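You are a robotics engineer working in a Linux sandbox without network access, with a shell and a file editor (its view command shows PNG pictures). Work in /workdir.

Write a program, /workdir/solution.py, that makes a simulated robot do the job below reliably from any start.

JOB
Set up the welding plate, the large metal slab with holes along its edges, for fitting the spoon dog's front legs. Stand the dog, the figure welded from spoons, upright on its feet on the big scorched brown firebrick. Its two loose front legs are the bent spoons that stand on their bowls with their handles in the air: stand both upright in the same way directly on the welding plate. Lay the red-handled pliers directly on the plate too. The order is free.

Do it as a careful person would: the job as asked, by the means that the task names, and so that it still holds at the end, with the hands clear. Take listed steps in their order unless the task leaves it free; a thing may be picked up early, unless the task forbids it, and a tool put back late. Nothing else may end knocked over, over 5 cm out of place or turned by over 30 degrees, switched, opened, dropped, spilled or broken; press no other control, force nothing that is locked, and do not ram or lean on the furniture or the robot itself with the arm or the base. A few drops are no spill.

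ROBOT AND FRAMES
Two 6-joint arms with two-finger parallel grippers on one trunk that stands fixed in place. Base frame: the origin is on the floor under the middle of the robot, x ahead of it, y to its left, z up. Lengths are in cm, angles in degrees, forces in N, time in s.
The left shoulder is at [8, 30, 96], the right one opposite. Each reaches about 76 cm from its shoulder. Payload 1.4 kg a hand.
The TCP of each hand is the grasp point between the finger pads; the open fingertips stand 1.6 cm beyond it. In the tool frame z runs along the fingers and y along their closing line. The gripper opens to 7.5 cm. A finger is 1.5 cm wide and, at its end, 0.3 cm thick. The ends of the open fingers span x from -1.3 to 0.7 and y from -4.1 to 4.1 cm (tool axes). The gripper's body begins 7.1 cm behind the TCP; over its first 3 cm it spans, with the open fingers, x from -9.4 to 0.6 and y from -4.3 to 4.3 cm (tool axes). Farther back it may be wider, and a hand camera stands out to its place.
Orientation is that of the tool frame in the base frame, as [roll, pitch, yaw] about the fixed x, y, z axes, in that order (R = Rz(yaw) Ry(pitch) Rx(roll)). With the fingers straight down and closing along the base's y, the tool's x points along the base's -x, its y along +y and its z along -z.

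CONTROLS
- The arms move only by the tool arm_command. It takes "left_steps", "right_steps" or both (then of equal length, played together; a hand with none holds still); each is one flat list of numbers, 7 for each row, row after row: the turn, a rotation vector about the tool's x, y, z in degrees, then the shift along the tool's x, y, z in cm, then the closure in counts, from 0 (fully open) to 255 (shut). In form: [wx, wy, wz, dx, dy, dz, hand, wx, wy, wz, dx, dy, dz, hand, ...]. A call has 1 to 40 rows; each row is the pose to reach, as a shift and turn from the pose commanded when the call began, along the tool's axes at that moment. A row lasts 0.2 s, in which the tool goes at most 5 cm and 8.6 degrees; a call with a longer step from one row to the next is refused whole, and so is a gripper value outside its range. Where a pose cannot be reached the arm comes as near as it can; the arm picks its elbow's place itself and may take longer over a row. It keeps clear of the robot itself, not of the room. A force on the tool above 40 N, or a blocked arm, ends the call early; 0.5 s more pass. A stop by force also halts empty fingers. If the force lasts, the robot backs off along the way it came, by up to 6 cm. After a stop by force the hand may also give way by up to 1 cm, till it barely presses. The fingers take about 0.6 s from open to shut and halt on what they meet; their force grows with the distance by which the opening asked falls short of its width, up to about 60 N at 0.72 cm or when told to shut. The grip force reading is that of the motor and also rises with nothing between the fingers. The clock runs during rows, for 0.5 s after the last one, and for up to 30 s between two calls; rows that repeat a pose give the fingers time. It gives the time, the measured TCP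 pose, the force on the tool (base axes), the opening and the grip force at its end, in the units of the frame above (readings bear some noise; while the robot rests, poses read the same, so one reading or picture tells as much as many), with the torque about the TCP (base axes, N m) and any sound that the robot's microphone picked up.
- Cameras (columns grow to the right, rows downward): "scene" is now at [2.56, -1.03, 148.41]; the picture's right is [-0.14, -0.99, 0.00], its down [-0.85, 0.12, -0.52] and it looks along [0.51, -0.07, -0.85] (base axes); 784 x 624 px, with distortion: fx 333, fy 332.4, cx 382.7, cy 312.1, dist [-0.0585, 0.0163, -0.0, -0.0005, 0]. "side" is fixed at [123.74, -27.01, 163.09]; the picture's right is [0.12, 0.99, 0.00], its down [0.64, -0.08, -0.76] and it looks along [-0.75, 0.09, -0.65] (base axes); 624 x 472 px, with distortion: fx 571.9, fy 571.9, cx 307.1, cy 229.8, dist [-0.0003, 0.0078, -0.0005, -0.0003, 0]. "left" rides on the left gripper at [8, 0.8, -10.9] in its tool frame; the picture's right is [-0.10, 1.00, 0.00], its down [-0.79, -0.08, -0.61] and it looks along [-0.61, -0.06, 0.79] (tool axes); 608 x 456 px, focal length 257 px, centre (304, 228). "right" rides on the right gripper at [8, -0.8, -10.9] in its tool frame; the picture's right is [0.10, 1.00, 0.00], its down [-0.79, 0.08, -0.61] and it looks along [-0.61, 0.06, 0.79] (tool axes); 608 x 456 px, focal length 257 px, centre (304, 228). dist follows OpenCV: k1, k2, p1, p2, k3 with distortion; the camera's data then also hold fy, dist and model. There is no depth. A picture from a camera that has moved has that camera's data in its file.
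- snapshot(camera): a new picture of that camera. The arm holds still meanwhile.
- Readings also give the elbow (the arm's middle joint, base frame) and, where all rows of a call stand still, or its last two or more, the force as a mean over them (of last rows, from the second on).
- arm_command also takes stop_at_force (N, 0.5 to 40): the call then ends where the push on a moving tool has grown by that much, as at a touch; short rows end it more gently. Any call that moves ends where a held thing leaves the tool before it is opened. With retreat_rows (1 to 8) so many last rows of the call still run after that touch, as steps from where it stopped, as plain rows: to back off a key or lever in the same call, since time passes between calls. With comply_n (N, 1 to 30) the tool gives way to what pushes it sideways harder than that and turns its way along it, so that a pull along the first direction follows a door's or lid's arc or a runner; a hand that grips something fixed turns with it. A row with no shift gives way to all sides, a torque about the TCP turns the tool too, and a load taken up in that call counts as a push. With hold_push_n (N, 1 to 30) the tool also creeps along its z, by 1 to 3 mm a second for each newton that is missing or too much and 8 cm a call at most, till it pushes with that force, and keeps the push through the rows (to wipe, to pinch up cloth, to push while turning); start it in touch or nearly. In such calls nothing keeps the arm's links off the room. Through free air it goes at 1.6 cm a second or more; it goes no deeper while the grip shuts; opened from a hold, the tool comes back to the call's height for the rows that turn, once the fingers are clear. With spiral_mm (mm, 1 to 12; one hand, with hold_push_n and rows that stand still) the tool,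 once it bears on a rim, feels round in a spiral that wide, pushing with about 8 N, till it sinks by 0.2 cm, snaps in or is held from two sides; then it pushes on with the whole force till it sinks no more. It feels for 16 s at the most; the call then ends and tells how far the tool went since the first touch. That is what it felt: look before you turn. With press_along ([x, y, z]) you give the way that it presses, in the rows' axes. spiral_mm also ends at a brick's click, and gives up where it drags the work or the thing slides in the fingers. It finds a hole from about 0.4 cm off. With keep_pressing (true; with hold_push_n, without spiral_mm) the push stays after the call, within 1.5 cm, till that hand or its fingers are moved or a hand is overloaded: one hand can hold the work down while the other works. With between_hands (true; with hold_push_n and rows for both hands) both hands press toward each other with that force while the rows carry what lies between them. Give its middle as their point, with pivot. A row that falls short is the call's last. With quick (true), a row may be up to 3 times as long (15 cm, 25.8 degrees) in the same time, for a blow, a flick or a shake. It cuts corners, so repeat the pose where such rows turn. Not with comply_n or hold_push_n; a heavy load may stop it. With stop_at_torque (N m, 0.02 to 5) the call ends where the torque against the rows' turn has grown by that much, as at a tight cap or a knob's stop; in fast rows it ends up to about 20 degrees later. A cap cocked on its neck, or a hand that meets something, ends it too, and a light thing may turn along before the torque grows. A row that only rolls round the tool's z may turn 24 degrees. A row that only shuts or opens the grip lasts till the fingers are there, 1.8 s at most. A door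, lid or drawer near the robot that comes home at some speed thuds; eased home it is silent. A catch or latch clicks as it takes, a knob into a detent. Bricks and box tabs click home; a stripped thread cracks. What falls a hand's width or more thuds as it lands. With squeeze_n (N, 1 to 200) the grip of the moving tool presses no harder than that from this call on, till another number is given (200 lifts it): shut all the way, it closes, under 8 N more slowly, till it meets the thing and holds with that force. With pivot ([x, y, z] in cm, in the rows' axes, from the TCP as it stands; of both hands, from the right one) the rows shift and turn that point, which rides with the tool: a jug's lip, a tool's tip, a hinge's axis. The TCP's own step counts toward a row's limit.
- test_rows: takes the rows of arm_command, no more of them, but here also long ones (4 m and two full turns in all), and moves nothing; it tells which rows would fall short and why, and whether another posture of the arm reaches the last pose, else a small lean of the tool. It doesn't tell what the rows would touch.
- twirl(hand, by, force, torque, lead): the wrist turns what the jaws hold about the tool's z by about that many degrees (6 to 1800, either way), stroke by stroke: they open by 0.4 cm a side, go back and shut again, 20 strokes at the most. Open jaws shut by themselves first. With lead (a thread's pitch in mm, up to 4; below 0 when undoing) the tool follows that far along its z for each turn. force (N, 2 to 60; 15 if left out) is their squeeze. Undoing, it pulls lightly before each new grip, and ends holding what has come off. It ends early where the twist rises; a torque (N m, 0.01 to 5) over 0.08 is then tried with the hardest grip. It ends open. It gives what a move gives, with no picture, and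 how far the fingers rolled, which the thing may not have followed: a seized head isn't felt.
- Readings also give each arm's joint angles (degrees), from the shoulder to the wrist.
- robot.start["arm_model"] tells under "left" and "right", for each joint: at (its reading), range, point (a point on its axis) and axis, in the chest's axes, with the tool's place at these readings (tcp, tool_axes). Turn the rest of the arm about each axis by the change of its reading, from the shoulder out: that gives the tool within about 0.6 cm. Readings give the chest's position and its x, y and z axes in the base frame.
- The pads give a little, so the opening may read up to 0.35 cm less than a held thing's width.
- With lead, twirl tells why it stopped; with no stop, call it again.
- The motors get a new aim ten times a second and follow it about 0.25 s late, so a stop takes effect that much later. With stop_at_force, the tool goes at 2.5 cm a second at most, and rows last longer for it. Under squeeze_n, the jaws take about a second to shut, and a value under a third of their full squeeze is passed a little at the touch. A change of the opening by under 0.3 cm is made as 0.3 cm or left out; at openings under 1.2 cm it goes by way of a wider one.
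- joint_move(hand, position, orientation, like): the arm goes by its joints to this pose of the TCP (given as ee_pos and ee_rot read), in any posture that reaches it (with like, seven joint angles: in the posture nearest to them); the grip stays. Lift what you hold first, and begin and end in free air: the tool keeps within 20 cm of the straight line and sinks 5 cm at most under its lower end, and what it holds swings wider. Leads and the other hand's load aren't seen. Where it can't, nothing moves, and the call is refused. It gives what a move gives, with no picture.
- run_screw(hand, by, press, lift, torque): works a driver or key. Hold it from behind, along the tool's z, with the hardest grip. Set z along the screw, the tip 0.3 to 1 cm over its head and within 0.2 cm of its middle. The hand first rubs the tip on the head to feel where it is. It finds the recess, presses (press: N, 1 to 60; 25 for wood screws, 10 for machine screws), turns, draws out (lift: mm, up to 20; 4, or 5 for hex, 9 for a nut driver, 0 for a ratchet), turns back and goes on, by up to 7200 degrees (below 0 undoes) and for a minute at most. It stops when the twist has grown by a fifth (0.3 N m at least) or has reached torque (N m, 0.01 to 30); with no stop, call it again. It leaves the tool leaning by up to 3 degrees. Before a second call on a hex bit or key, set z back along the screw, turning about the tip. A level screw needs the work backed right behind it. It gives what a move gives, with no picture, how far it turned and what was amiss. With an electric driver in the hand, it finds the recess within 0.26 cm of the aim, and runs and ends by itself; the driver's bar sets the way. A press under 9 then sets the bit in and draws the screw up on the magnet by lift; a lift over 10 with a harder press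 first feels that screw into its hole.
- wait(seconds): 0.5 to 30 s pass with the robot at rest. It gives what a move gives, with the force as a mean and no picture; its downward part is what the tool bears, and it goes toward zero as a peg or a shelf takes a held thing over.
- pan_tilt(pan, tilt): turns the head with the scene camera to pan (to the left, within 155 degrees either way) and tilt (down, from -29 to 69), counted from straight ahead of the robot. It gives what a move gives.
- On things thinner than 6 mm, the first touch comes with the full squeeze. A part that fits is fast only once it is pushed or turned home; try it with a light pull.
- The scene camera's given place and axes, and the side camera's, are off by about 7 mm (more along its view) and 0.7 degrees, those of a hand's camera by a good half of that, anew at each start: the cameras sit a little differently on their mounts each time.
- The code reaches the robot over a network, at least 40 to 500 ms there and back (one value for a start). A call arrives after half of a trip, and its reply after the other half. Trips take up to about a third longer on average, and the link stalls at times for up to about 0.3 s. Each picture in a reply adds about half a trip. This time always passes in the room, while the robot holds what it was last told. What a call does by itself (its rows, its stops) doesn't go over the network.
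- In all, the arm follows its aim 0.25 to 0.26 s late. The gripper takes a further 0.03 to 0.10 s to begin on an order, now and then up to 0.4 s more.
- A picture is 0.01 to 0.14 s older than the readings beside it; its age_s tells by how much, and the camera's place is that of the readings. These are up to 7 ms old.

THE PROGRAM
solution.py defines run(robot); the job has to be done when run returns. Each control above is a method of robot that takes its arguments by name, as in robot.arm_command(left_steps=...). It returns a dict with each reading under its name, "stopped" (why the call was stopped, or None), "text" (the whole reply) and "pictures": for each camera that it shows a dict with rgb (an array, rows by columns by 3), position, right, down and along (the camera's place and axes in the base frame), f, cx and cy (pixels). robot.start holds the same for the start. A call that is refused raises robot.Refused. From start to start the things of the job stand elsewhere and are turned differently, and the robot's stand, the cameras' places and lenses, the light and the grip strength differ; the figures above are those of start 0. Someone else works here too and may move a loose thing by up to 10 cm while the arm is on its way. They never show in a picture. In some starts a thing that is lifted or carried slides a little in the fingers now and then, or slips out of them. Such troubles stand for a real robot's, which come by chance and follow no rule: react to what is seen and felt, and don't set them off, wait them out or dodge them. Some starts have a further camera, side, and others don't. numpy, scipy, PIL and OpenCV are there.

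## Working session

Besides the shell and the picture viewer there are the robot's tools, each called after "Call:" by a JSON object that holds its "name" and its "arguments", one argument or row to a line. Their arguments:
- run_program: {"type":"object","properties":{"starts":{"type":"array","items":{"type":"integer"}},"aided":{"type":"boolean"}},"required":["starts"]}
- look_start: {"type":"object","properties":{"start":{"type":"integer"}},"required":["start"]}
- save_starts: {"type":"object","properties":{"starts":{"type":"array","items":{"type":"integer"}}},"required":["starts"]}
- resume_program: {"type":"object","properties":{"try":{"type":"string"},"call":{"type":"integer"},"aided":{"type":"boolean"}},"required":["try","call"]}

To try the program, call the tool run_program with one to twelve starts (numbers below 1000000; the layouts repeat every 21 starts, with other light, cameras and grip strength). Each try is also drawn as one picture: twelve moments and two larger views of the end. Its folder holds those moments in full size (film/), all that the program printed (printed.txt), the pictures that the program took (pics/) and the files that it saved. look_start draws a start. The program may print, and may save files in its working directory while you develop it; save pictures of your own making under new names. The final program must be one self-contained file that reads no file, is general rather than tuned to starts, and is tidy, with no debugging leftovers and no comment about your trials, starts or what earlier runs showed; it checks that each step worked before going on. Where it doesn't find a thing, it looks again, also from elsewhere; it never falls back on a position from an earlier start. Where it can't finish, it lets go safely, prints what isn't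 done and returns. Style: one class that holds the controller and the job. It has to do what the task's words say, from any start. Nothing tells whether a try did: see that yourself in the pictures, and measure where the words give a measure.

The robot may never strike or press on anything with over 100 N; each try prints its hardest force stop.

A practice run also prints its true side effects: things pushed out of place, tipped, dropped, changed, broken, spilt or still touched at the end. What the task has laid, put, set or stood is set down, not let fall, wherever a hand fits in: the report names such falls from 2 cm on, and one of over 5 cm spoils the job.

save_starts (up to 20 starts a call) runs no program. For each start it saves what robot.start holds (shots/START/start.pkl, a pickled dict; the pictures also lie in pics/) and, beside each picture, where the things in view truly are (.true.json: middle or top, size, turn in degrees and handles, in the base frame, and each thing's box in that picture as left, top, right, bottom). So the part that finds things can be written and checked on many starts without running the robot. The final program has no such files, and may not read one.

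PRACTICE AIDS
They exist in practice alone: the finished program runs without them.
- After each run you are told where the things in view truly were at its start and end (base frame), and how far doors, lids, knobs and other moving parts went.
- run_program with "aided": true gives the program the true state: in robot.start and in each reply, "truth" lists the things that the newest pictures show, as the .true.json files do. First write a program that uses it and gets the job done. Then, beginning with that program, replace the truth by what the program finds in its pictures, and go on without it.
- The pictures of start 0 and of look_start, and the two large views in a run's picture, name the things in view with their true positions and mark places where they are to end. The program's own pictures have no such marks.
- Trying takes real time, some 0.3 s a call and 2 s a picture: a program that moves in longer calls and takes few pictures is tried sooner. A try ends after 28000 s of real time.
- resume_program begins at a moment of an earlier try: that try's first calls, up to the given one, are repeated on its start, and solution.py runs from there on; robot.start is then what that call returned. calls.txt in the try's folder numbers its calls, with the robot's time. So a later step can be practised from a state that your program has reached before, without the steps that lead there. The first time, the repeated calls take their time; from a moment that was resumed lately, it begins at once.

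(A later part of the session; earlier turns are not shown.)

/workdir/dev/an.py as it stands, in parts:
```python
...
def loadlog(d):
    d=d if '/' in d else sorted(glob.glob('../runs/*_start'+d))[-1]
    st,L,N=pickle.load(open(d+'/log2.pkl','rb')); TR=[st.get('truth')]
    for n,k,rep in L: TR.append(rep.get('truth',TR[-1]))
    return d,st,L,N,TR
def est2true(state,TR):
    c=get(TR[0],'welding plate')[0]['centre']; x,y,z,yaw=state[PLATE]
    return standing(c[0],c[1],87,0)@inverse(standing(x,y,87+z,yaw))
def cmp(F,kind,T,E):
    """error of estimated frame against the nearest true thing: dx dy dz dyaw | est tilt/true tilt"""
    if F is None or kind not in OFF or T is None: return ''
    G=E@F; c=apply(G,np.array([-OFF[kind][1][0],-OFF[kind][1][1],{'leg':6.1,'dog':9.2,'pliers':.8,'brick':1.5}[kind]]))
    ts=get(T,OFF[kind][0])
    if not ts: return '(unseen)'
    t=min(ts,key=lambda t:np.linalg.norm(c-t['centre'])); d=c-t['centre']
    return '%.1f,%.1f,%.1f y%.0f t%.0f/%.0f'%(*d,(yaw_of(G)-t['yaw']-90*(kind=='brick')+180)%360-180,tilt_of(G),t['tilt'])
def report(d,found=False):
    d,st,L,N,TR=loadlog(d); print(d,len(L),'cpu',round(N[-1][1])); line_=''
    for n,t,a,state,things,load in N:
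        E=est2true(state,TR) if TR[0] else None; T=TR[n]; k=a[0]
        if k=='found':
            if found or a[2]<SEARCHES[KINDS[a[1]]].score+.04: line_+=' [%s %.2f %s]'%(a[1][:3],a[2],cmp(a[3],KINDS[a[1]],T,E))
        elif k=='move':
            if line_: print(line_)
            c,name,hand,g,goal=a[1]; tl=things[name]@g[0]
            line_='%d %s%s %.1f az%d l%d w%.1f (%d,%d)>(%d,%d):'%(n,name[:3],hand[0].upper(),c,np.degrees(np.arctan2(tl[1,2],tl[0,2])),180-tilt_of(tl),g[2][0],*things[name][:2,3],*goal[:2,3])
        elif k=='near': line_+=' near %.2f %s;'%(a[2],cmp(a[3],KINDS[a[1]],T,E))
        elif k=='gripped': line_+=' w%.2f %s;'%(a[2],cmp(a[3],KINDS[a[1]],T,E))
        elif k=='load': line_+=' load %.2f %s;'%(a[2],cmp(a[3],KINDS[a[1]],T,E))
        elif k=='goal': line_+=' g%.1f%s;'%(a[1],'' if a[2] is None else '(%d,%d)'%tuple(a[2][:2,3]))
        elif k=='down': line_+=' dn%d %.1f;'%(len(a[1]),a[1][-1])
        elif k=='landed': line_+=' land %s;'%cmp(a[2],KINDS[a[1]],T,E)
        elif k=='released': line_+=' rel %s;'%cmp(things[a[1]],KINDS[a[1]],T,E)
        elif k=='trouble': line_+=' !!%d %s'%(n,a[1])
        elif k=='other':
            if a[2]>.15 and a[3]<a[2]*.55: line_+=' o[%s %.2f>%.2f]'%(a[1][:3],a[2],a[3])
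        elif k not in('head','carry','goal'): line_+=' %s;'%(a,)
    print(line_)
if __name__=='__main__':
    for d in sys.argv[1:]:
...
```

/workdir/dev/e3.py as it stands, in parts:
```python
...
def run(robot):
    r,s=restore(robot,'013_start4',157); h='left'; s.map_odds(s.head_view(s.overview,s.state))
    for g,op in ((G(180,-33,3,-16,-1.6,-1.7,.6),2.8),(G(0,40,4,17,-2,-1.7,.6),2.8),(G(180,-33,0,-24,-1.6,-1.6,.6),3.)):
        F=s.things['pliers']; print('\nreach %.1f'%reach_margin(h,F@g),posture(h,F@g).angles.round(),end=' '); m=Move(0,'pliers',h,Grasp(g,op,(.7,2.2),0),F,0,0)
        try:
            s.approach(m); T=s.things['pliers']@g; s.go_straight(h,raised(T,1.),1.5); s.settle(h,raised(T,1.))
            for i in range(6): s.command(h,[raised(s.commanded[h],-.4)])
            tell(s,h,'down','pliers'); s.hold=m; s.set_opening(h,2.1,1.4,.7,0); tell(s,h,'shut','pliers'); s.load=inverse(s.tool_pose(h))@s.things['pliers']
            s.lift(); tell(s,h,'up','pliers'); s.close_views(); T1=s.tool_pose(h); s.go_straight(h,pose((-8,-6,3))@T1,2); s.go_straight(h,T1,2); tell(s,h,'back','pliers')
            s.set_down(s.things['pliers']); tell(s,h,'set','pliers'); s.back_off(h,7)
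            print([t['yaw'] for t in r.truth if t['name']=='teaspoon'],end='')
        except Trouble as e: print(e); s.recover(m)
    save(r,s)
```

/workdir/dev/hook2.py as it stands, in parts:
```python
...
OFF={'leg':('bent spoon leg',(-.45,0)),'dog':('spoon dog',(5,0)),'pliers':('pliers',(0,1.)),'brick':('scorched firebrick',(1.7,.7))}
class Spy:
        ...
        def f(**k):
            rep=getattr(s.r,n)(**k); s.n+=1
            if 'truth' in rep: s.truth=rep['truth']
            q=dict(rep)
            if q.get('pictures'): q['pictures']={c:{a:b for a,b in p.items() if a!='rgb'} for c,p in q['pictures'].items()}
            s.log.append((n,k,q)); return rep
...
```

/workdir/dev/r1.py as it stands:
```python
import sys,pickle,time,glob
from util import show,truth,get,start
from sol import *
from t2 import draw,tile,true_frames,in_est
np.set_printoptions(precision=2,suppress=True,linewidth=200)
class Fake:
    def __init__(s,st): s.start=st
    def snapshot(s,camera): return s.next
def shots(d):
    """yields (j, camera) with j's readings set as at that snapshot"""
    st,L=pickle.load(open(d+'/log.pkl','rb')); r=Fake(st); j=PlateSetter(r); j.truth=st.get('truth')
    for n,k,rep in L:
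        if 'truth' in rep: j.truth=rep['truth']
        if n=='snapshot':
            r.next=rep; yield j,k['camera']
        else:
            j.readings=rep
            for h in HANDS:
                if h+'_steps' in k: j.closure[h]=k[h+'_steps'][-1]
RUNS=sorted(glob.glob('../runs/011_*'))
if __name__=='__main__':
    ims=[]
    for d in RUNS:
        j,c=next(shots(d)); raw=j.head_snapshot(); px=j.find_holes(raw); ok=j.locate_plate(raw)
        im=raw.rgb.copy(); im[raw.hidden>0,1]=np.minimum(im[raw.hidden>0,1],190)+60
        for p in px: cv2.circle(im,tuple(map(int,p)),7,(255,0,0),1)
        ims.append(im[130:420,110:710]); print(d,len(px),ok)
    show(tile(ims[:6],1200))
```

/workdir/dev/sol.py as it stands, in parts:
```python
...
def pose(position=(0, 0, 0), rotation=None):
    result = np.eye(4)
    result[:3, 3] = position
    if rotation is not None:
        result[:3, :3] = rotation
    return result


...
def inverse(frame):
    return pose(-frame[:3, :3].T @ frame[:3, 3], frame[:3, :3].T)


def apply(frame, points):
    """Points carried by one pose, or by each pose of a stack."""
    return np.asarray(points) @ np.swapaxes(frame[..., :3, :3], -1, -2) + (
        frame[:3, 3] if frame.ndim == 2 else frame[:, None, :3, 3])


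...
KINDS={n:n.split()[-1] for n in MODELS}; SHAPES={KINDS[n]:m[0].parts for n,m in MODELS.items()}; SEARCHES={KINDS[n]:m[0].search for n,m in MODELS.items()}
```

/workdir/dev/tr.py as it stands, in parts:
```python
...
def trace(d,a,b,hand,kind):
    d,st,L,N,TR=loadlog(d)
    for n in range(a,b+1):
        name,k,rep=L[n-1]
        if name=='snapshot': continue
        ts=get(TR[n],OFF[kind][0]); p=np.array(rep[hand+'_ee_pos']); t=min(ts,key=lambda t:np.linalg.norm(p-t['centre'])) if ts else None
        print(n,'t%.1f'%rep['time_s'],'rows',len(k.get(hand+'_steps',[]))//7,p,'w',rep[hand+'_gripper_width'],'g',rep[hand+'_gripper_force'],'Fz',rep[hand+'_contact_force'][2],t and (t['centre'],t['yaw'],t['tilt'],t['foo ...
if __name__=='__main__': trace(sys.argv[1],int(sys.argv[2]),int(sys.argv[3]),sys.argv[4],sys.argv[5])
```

```bash
cd /workdir/dev; export OMP_NUM_THREADS=1 OPENBLAS_NUM_THREADS=1; python an.py 107 119 113 114 115 | cut -c1-330; cat ../runs/020*/printed.txt
```

```text
../runs/020_start107 226 cpu 275
17 dogR 1.4 az-55 l55 w0.0 (53,-24)>(58,-3): near 0.31 -0.0,-0.2,0.0 y-3 t0/0; w0.20 -0.1,-0.2,0.0 y-4 t0/0; load 0.28 -0.0,-0.1,0.1 y-2 t1/1; g0.8(58,-3); load 0.30 0.2,-0.2,-0.0 y-2 t1/1; dn5 -0.2; land 0.3,-0.4,-0.1 y-2 t2/2; rel -0.4,-0.9,0.1 y-2 t0/0; [dog 0.21 0.1,-0.4,0.1 y-1 t0/0]
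53 firL 3.6 az-49 l55 w0.0 (45,28)>(45,-19): near 0.45 0.3,0.2,0.0 y1 t0/0; w0.13 0.4,0.3,0.0 y1 t0/0; load 0.40 0.3,0.2,-0.0 y0 t1/0; g3.3(45,-17); load 0.41 0.2,0.2,0.1 y-0 t2/2; dn6 -0.0; land 0.2,0.2,0.1 y1 t0/1; rel 0.3,0.0,-0.0 y1 t0/0; [dog 0.21 0.0,-0.5,0.1 y-0 t0/0]
87 firR 0.9 az-35 l36 w0.0 (44,-16)>(55,-36): near 0.46 0.3,0.2,0.0 y3 t0/0; w0.13 0.1,0.2,0.0 y-0 t0/0; load 0.46 0.3,0.2,0.0 y1 t0/1; g0.4(55,-36); load 0.42 0.3,0.2,0.0 y2 t1/1; dn6 -0.1; land 0.3,0.1,0.1 y1 t0/0; rel 0.1,0.3,0.1 y2 t0/0; [dog 0.20 0.0,-0.5,0.2 y-0 t0/0]
122 secL 3.6 az23 l45 w0.0 (50,16)>(45,-13): near 0.31 0.1,0.1,0.2 y-2 t0/0; w0.13 0.2,0.4,0.2 y1 t0/0; load 0.37 0.2,-0.0,0.2 y0 t3/1; g3.0(45,-13); load 0.37 0.2,0.2,0.0 y-0 t0/1; dn7 -0.1; land 0.3,0.2,-0.1 y-0 t1/2; rel 0.0,0.5,-0.0 y-0 t0/0; [bri 0.25 -0.1,-0.2,0.2 y-1 t0/0] [dog 0.21 0.1,-0.4,0.2 y-1 t0/0]
157 secR 1.0 az-15 l36 w0.0 (45,-13)>(44,-45): near 0.46 0.3,0.3,0.0 y0 t0/0; w0.13 0.2,0.1,0.0 y-1 t0/0; load 0.44 0.4,0.2,0.1 y0 t3/1; g0.5(44,-45); load 0.49 0.3,0.2,0.0 y2 t1/2; dn6 -0.1; land 0.5,0.3,-0.1 y3 t1/0; rel 0.1,0.4,0.0 y3 t0/0; [dog 0.19 -0.0,-0.5,0.2 y-0 t0/0]
189 pliL 2.3 az-34 l30 w0.8 (57,24)>(43,-17): near 0.53 0.1,-0.1,-0.0 y1 t0/1; dn5 0.5; w1.39 -0.3,-0.1,-0.0 y3 t0/1; load 0.34 0.3,0.0,0.1 y-2 t3/1; g1.8(43,-17); load 0.23 0.7,-0.2,0.4 y-3 t5/3; dn4 0.3; land 0.8,-0.2,0.3 y-4 t0/1; rel 0.7,-0.4,0.0 y-3 t0/1; [bri 0.25 -0.1,-0.1,0.2 y-1 t0/0] [dog 0.21 0.1,-0.5,0.2 y-0 t0/0]
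../runs/020_start119 227 cpu 290
17 dogR 1.6 az-56 l48 w0.0 (53,-30)>(58,-9): near 0.33 -0.1,-0.1,-0.0 y-0 t0/0; w0.12 -0.2,-0.1,-0.0 y-0 t0/0; load 0.30 -0.2,-0.1,0.0 y-1 t0/1; g1.0(58,-9); load 0.29 0.1,-0.2,0.1 y-1 t0/1; dn5 -0.1; land 0.5,-0.4,-0.0 y-3 t2/2; rel -0.1,-0.6,0.1 y-4 t0/0;
53 firL 4.1 az5 l55 w0.0 (47,21)>(45,-19): near 0.36 0.1,0.0,0.2 y5 t0/0; w0.12 0.2,0.3,0.2 y-0 t0/0; load 0.38 0.4,0.0,0.1 y1 t2/1; g3.4(45,-19); load 0.34 0.1,0.1,0.0 y1 t2/1; dn7 -0.3; land 0.2,0.1,-0.0 y1 t0/1; rel 0.3,0.3,0.3 y1 t0/0; [dog 0.19 -0.1,-0.5,0.4 y0 t0/0]
88 firR 0.8 az-43 l36 w0.0 (44,-19)>(58,-33): near 0.50 0.1,0.1,-0.0 y-2 t0/0; w0.12 -0.1,0.1,-0.0 y-1 t0/0; load 0.53 -0.0,0.2,0.2 y-1 t1/0; g0.4(52,-39); load 0.48 0.1,0.1,0.2 y-2 t2/1; dn4 0.3; land 0.1,0.1,0.2 y-2 t1/0; rel 0.2,0.2,-0.1 y-2 t0/0; [dog 0.21 0.0,-0.3,0.3 y-0 t0/0]
119 secL 3.8 az-90 l55 w0.0 (49,11)>(45,-19): near 0.38 0.3,0.2,0.0 y2 t0/0; w0.12 0.1,0.3,0.0 y-0 t0/0; load 0.34 0.3,0.3,0.0 y-1 t2/0; g5.1(45,-21); load 0.39 0.3,0.2,0.0 y0 t1/1; dn6 -0.1; land 0.2,0.2,-0.0 y-0 t0/1; rel 0.1,0.2,0.0 y1 t0/0; [dog 0.20 0.1,-0.2,0.3 y-0 t0/0]
153 secR 1.0 az-38 l36 w0.0 (45,-20)>(61,-29): near 0.50 0.3,0.3,0.0 y2 t0/0; w0.12 -0.0,0.2,0.0 y-0 t0/0; load 0.49 0.1,0.3,0.1 y2 t1/0; g0.5(59,-29); load 0.47 0.3,0.3,0.1 y1 t2/1; dn6 0.0; land 0.2,0.3,0.0 y1 t1/0; rel -0.2,0.3,-0.0 y1 t0/0;
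188 pliL 2.4 az-60 l46 w0.8 (59,18)>(44,-24): near 0.51 -0.1,-0.1,0.1 y1 t0/1; dn6 0.5; w1.34 -0.6,-0.2,0.1 y2 t0/1; load 0.25 -0.3,0.0,0.2 y2 t2/1; g1.5(44,-24); load 0.19 0.1,0.1,0.3 y-2 t0/2; dn5 0.1; land -0.3,0.0,0.2 y1 t2/4; rel -0.7,0.5,0.1 y2 t0/1; [dog 0.20 -0.1,-0.1,0.4 y-0 t0/0]
../runs/020_start113 193 cpu 247
17 dogR 1.6 az-58 l62 w0.0 (53,-30)>(58,-8): near 0.31 -0.0,-0.1,-0.0 y-1 t0/0; w0.16 -0.0,-0.1,-0.0 y-1 t0/0; load 0.31 0.2,-0.2,0.0 y-2 t1/1; g1.0(58,-8); load 0.30 0.0,-0.0,0.2 y-2 t1/2; dn4 0.0; land 0.2,-0.3,0.1 y-2 t1/1; rel -0.0,-0.2,0.1 y-2 t0/0;
53 firL 4.3 az-66 l55 w0.0 (49,21)>(45,-19): near 0.45 0.2,0.1,0.0 y1 t0/0; w0.12 0.3,0.2,0.0 y-0 t0/0; load 0.33 0.1,0.1,0.0 y0 t1/1; g3.6(43,-19); load 0.39 0.1,0.1,0.1 y0 t1/1; dn7 0.0; land -0.0,-0.1,0.1 y1 t1/0; rel -0.2,0.0,0.1 y0 t0/0; [dog 0.21 -0.2,-0.3,0.3 y1 t0/0]
87 firR 0.9 az-42 l36 w0.0 (43,-19)>(55,-39): near 0.48 0.1,0.1,-0.0 y-2 t0/0; w0.13 0.0,0.1,-0.0 y-1 t0/0; load 0.49 0.0,0.2,-0.2 y-0 t2/0; g0.4(55,-38); load 0.41 0.1,0.1,0.0 y-1 t2/3; dn6 -0.0; land 0.2,0.1,-0.0 y-1 t1/1; rel -0.2,0.1,-0.0 y-1 t0/0;
122 secR 2.7 az56 l55 w0.0 (49,13)>(44,-45): near 0.34 0.2,-0.2,0.2 y2 t0/0; w0.13 0.4,-0.1,0.2 y-1 t0/1; load 0.40 0.3,-0.1,0.1 y1 t2/1; g1.5(44,-45); load 0.51 0.3,0.0,-0.1 y1 t1/1; dn7 -0.2; land 0.3,0.2,-0.1 y1 t1/0; rel 0.1,0.3,0.0 y1 t0/0;
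156 pliL 2.7 az-71 l43 w0.8 (58,18)>(43,-24): near 0.49 0.0,-0.3,0.0 y0 t0/1; dn5 0.2; w1.38 -0.2,-0.3,0.0 y3 t0/1; load 0.26 -0.3,0.1,0.1 y2 t2/1; g2.0(43,-23); load 0.26 0.1,0.1,0.4 y-3 t0/2; dn4 0.2; land 0.1,0.0,0.3 y-3 t2/2; rel -0.3,0.7,0.1 y-2 t0/1; [bri 0.26 -0.2,-0.0,0.3 y0 t0/0] [dog 0.20 -0.1,-0.2,0.4 y0 t0/0]
../runs/020_start114 190 cpu 262
17 dogR 2.5 az-55 l48 w0.0 (49,-24)>(53,-3): near 0.34 -0.1,-0.1,0.0 y-1 t0/0; w0.18 -0.1,-0.1,0.0 y-1 t0/0; load 0.30 -0.2,-0.0,0.1 y-1 t1/1; g0.9(53,-3); load 0.32 0.2,-0.2,0.2 y-1 t2/2; dn4 0.0; land 0.8,-0.6,0.1 y-4 t1/2; rel 0.4,-0.5,0.2 y-3 t0/0;
51 firL 3.8 az0 l45 w0.0 (42,27)>(41,-13): near 0.42 0.1,0.0,0.0 y-3 t0/0; w0.13 -0.1,0.3,0.0 y0 t0/0; load 0.40 0.1,0.0,0.1 y-0 t1/0; g3.4(39,-13); load 0.30 0.2,-0.0,-0.3 y-1 t2/2; dn7 -0.3; land 0.2,0.0,-0.3 y-1 t0/1; rel 0.3,0.1,0.1 y-1 t0/0;
85 firR 0.8 az-21 l36 w0.0 (38,-13)>(58,-33): near 0.48 0.2,0.1,0.1 y-1 t0/0; w0.13 0.1,-0.1,0.1 y0 t0/0; load 0.52 0.2,-0.0,-0.0 y-2 t1/0; g0.4(58,-33); load 0.41 0.3,0.0,0.1 y-2 t2/1; dn6 0.0; land 0.5,0.0,0.1 y-2 t1/1; rel 0.2,-0.1,0.0 y-1 t0/0; [dog 0.22 0.0,-0.4,0.3 y0 t0/0]
119 secR 2.3 az59 l55 w0.0 (44,18)>(40,-42): near 0.33 0.2,-0.0,0.1 y1 t0/0; w0.13 0.2,-0.0,0.1 y-0 t0/0; load 0.39 0.2,0.1,0.0 y1 t2/1; g1.5(40,-42); load 0.53 0.2,0.0,-0.0 y-0 t1/2; dn7 -0.2; land 0.2,0.1,-0.1 y0 t1/0; rel 0.1,0.2,0.1 y-0 t0/0; [bri 0.25 -0.4,-0.1,0.3 y1 t0/0] [dog 0.20 0.0,-0.3,0.4 y0 t0/0]
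153 pliL 2.2 az-35 l30 w0.8 (53,25)>(40,-18): near 0.54 0.0,0.1,0.1 y1 t0/1; dn5 0.4; w1.39 -0.6,0.1,0.1 y3 t0/1; load 0.36 0.1,0.3,0.4 y-3 t3/1; g1.6(40,-18); load 0.27 0.7,-0.4,0.2 y-9 t4/3; dn4 0.3; land 0.7,-0.4,0.2 y-9 t1/1; rel 0.4,-0.7,0.0 y-7 t0/1; [bri 0.23 -0.3,-0.1,0.3 y1 t0/0] [dog 0.21 -0.1,-0.4,0.4 y1 t0/0]
../runs/020_start115 226 cpu 267
17 dogR 1.4 az-55 l48 w0.0 (49,-29)>(53,-8): near 0.31 0.0,-0.2,0.0 y-1 t0/0; w0.19 -0.1,-0.2,0.0 y-2 t0/0; load 0.31 -0.1,-0.2,0.1 y-1 t1/1; g0.7(53,-8); load 0.30 0.1,-0.2,0.2 y-0 t1/1; dn5 0.0; land 0.5,-0.3,0.2 y-3 t1/2; rel -0.1,-0.3,0.2 y-3 t0/0;
53 firL 5.2 az41 l26 w0.0 (42,25)>(43,7): near 0.41 0.3,0.1,0.0 y-2 t0/0; w0.15 0.3,-0.0,0.0 y-1 t0/0; load 0.37 0.3,0.1,0.1 y-1 t0/0; g4.5(43,7); load 0.24 0.1,0.2,-0.1 y-2 t2/1; dn7 -0.1; land 0.2,0.3,-0.0 y-1 t0/2; rel 0.6,0.2,0.0 y-1 t0/0;
86 firR 2.1 az0 l36 w0.0 (42,6)>(56,-36): near 0.31 0.1,0.0,0.0 y-0 t0/0; w0.13 0.0,0.1,0.0 y-0 t0/0; load 0.27 0.4,0.2,0.1 y-1 t2/1; g1.6(49,-39); load 0.43 0.3,0.2,-0.1 y-1 t1/2; dn6 -0.2; land 0.3,0.2,-0.2 y-0 t0/1; rel 0.1,0.3,0.0 y-1 t0/0; [dog 0.21 0.1,-0.2,0.3 y-1 t0/0]
120 secL 3.5 az-27 l55 w0.0 (48,15)>(43,-19): near 0.35 0.1,0.1,0.0 y-2 t0/0; w0.15 0.1,0.2,0.0 y-1 t0/0; load 0.26 0.4,0.1,-0.1 y-3 t2/0; g2.9(41,-17); load 0.31 0.2,0.1,0.1 y-3 t4/2; dn6 0.1; land 0.3,0.1,0.0 y-3 t1/3; rel -0.1,0.6,0.1 y-3 t0/0; [bri 0.25 -0.1,-0.1,0.3 y-1 t0/0] [dog 0.20 -0.0,-0.3,0.4 y-0 t0/0]
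154 secR 1.0 az-41 l36 w0.0 (41,-17)>(40,-50): near 0.46 0.1,0.2,0.1 y-3 t0/0; w0.15 -0.1,0.1,0.1 y-0 t0/0; load 0.49 0.1,0.1,0.2 y-2 t2/1; g0.4(59,-32); load 0.45 0.3,0.1,-0.0 y-1 t1/1; dn6 -0.1; land 0.4,0.1,-0.1 y-1 t1/0; rel 0.1,0.1,-0.0 y-1 t0/0; [dog 0.21 -0.0,-0.3,0.4 y0 t0/0]
185 pliL 2.3 az-83 l42 w0.8 (54,19)>(41,-23): near 0.51 -0.0,0.2,-0.0 y-1 t0/1; dn6 0.1; w1.36 0.1,0.2,-0.0 y1 t0/1; load 0.34 0.2,0.1,0.0 y-2 t2/1; g1.5(40,-23); load 0.29 0.4,0.3,0.1 y-5 t1/3; dn6 -0.1; land 0.4,0.3,-0.0 y-5 t2/0; rel -0.1,1.0,-0.0 y-6 t0/1; [dog 0.22 0.0,-0.3,0.4 y0 t0/0]
```

```bash
cd /workdir/runs/019_start107/pics; ls *.png | sed -n 1,45p | tr '\n' ' '; cd /workdir/dev; python - <<'E'
import cv2,glob,numpy as np
fs=sorted(glob.glob('../runs/019_start107/pics/*.png'))
S=[f for f in fs if 'scene' in f][3:9]; R=[f for f in fs if 'right' in f][4:10]
print([f[-13:] for f in S+R])
a=[cv2.resize(cv2.imread(f)[120:380,300:620],(400,325)) for f in S]; b=[cv2.resize(cv2.imread(f),(400,300)) for f in R]
cv2.imwrite('v.png',np.vstack([np.hstack(a[:3]),np.hstack(b[:3]),np.hstack(a[3:6]),np.hstack(b[3:6])]))
E
```

```text
000_left.png 000_right.png 000_scene.png 000_side.png 005_scene.png 007_left.png 010_left.png 014_right.png 016_right.png 019_scene.png 020_left.png 021_right.png 025_left.png 026_right.png 028_scene.png 036_left.png 037_right.png 038_scene.png 041_left.png 042_right.png 043_scene.png 065_scene.png 066_left.png 067_right.png 071_left.png 072_right.png 073_scene.png 081_left.png 082_right.png 083_scene.png 088_left.png 089_right.png 090_scene.png 105_scene.png 106_left.png 107_right.png 110_left.png 111_right.png 112_scene.png 119_left.png 120_right.png 121_scene.png 126_left.png 127_right.png 128_scene.png ['028_scene.png', '038_scene.png', '043_scene.png', '065_scene.png',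 '073_scene.png', '083_scene.png', '026_right.png', '037_right.png', '042_right.png', '067_right.png', '072_right.png', '082_right.png']
```

View /workdir/dev/v.png

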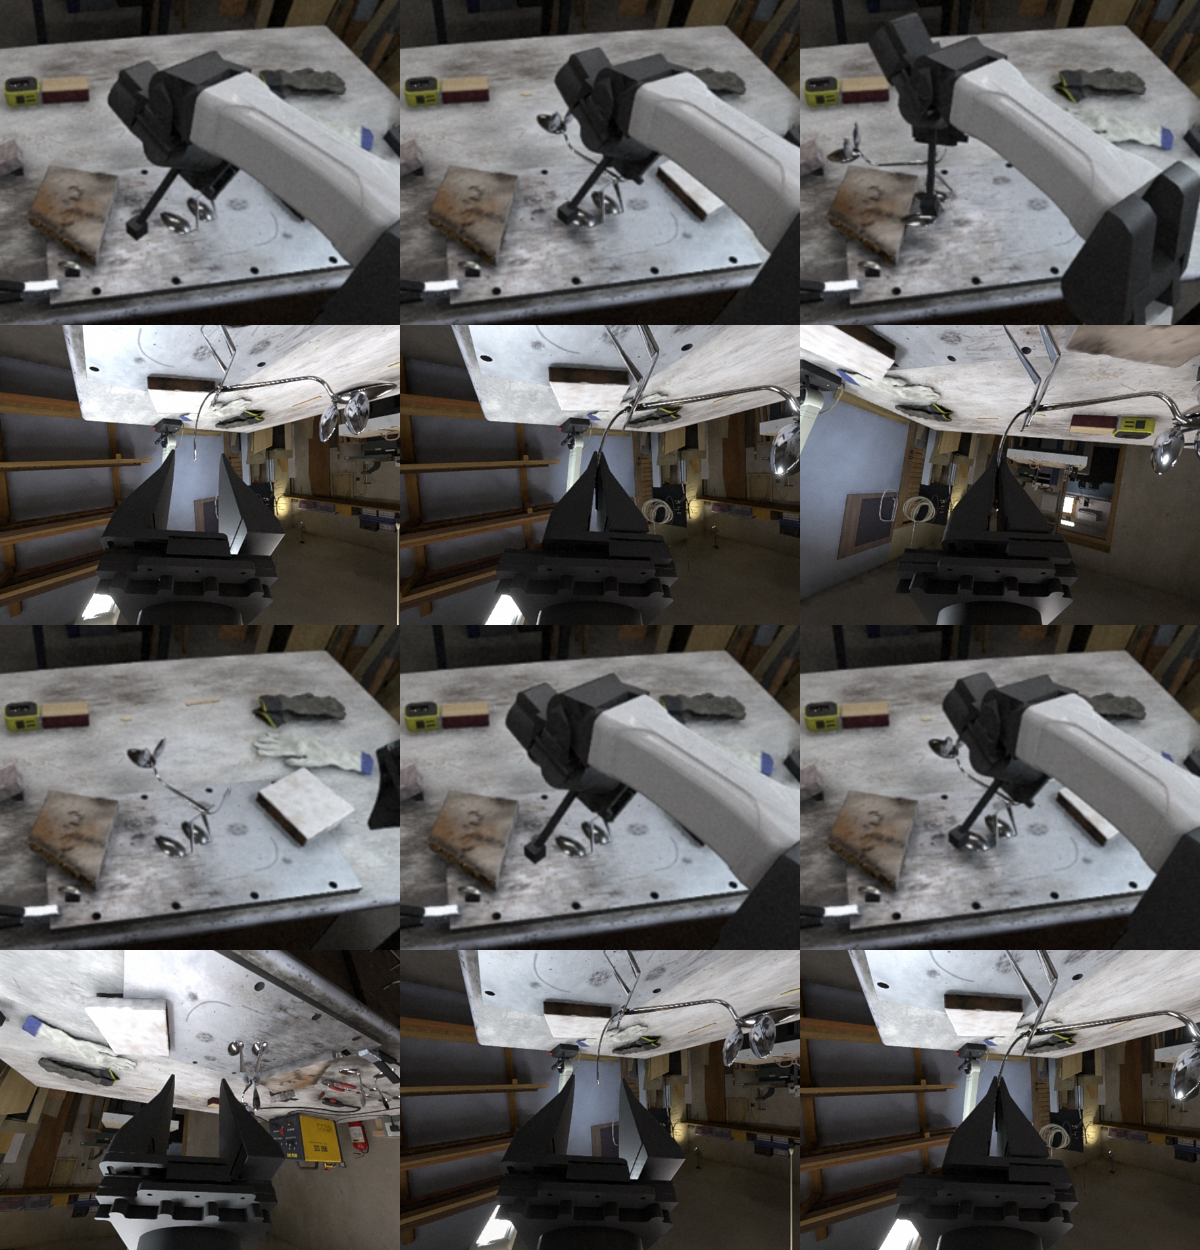

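```bash
cd /workdir/dev; export OMP_NUM_THREADS=1 OPENBLAS_NUM_THREADS=1; python - <<'E'
from an import *
d,st,L,N,TR=loadlog('115'); print(TR[60][0], len(TR[60]))
E
cat > an2.py <<'E'
"""anomalies only: troubles, things that moved while not held, slides in the fingers, weak scores"""
from an import *
def brief(d):
    d,st,L,N,TR=loadlog(d); out=[]; moves=[]; holds=[]; cur=None; weak={}
    for n,t,a,state,things,load in N:
        k=a[0]
        if k=='move': cur=a[1]; moves.append(cur[1][:3]+cur[2][0].upper())
        if k=='gripped': holds.append([n-1,None,cur[1],cur[2]])
        if k in('released','trouble') and holds and (holds[-1][1] is None or k=='released'): holds[-1][1]=n
        if k=='trouble': out.append('!!%d %s'%(n,a[1]))
        if k in('found','near','load'):
            r=a[2]/SEARCHES[KINDS[a[1]]].score; key=k+':'+a[1][:3]
            if r<{'found':1.02,'near':1.1,'load':.72}[k]: weak[key]=min(weak.get(key,9),round(a[2],2))
        if k in('near','load','found') and TR[0] and a[3] is not None:
            e=cmp(a[3],KINDS[a[1]],TR[n],est2true(state,TR))
            if e and e[0]!='(':
                v=np.array(e.split()[0].split(','),float); y=float(e.split()[1][1:])
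                if np.linalg.norm(v)>1.3 or abs(y)>12: out.append('err%d %s %s %.2f %s'%(n,k,a[1][:3],a[2],e))
    if TR[0]:
        known=[dict(t) for t in TR[0]]
        for n in range(1,len(TR)):
            h=next((h for h in holds if h[0]<=n<=(h[1] or 999)),None)
            for t in TR[n]:
                same=[q for q in known if q['name']==t['name']]
                if not same: known.append(dict(t)); continue
                q=min(same,key=lambda q:np.linalg.norm(np.subtract(q['centre'],t['centre']))); dd=np.linalg.norm(np.subtract(q['centre'],t['centre']))
                multi=sum(x['name']==t['name'] for x in TR[n])
                if h and OFF[KINDS[h[2]]][0]==t['name']:
                    continue
                if multi>len(same): known.append(dict(t)); continue
                after=[h for h in holds if h[1] and 0<n-h[1]<=8 and OFF[KINDS[h[2]]][0]==t['name']]
                if after:
                    if dd>.01: known=[x for x in known if x['name']!=t['name']]+[dict(x) for x in TR[n] if x['name']==t['name']]
                    continue
                if dd>.35 or abs((q.get('yaw',0)-t.get('yaw',0)+180)%360-180)>4 and dd<3:
                    if not(t['name'] in('teaspoon','spoon handle','tablespoon') and dd>3): out.append('mv%d %s %.1f y%d t%d'%(n,t['name'],dd,(t.get('yaw',0)-q.get('yaw',0)+180)%360-180,t.get('tilt',0)))
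                    q.update(t)
        for a_,b_,name,hand in holds:
            rel=[]
            for n in range(a_+2,(b_ or len(L))-2):
                rep=L[n-1][2]
                if hand+'_ee_pos' not in rep or 'truth' not in rep or rep[hand+'_gripper_force']<15: continue
                tl=pose(rep[hand+'_ee_pos'],Rotation.from_euler('xyz',rep[hand+'_ee_rot'],degrees=True).as_matrix()); ts=get(TR[n],OFF[KINDS[name]][0])
                if not ts: continue
                t=min(ts,key=lambda t:np.linalg.norm(tl[:3,3]-t['centre']))
                if np.linalg.norm(tl[:3,3]-t['centre'])<14: rel.append(np.r_[apply(inverse(tl),np.array(t['centre'])),t['tilt']])
            if rel:
                rel=np.array(rel); sp=np.linalg.norm(rel[:,:3]-rel[0,:3],axis=1).max()
                if sp>1.3 or rel[:,3].max()>6: out.append('slide%d %s %.1f t%d'%(a_,name[:3],sp,rel[:,3].max()))
    print(d[-12:],' '.join(moves),'|',weak or '','; '.join(out))
if __name__=='__main__':
    for d in sys.argv[1:]: brief(d)
E
python an2.py 107 119 113 114 115 116 101 102 103 112 6 2>&1 | cut -c1-500
```

```text
{'name': 'spoon dog', 'centre': [55.1, -3.5, 99.1], 'size': [24.4, 10.4, 18.4], 'yaw': -108.0, 'tilt': 0, 'foot_top_z': [89.9, 108.4]} 16
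020_start107 dogR firL firR secL secR pliL |  slide61 fir 1.8 t2; slide200 pli 1.5 t5
020_start119 dogR firL firR secL secR pliL | {'load:pli': np.float64(0.19)} slide127 sec 1.4 t1; slide200 pli 1.5 t3
020_start113 dogR firL firR secR pliL |  
020_start114 dogR firL firR secR pliL |  
020_start115 dogR firL firR secL secR pliL |  
019_start116 dogR firL firR secL secR pliL | {'found:dog': np.float64(0.17)} 
019_start101 dogR firL firR secR pliL | {'load:pli': np.float64(0.09), 'found:dog': np.float64(0.18)} 
019_start102 dogR firL firR secL secR pliL | {'found:dog': np.float64(0.18)} 
019_start103 dogR firL firR secL secR pliL |  
019_start112 dogR firL firR secL secR pliL pliL | {'found:bri': np.float64(0.09)} !!210 the dog seems to have been moved; err229 found bri 0.09 -12.7,3.4,0.0 y-171 t0/0; mv205 spoon dog 1.5 y11 t0; mv205 scorched firebrick 2.3 y12 t0; slide24 dog 0.5 t7; slide197 pli 1.5 t3; slide247 pli 1.5 t5
s/018_start6 secL |  
```

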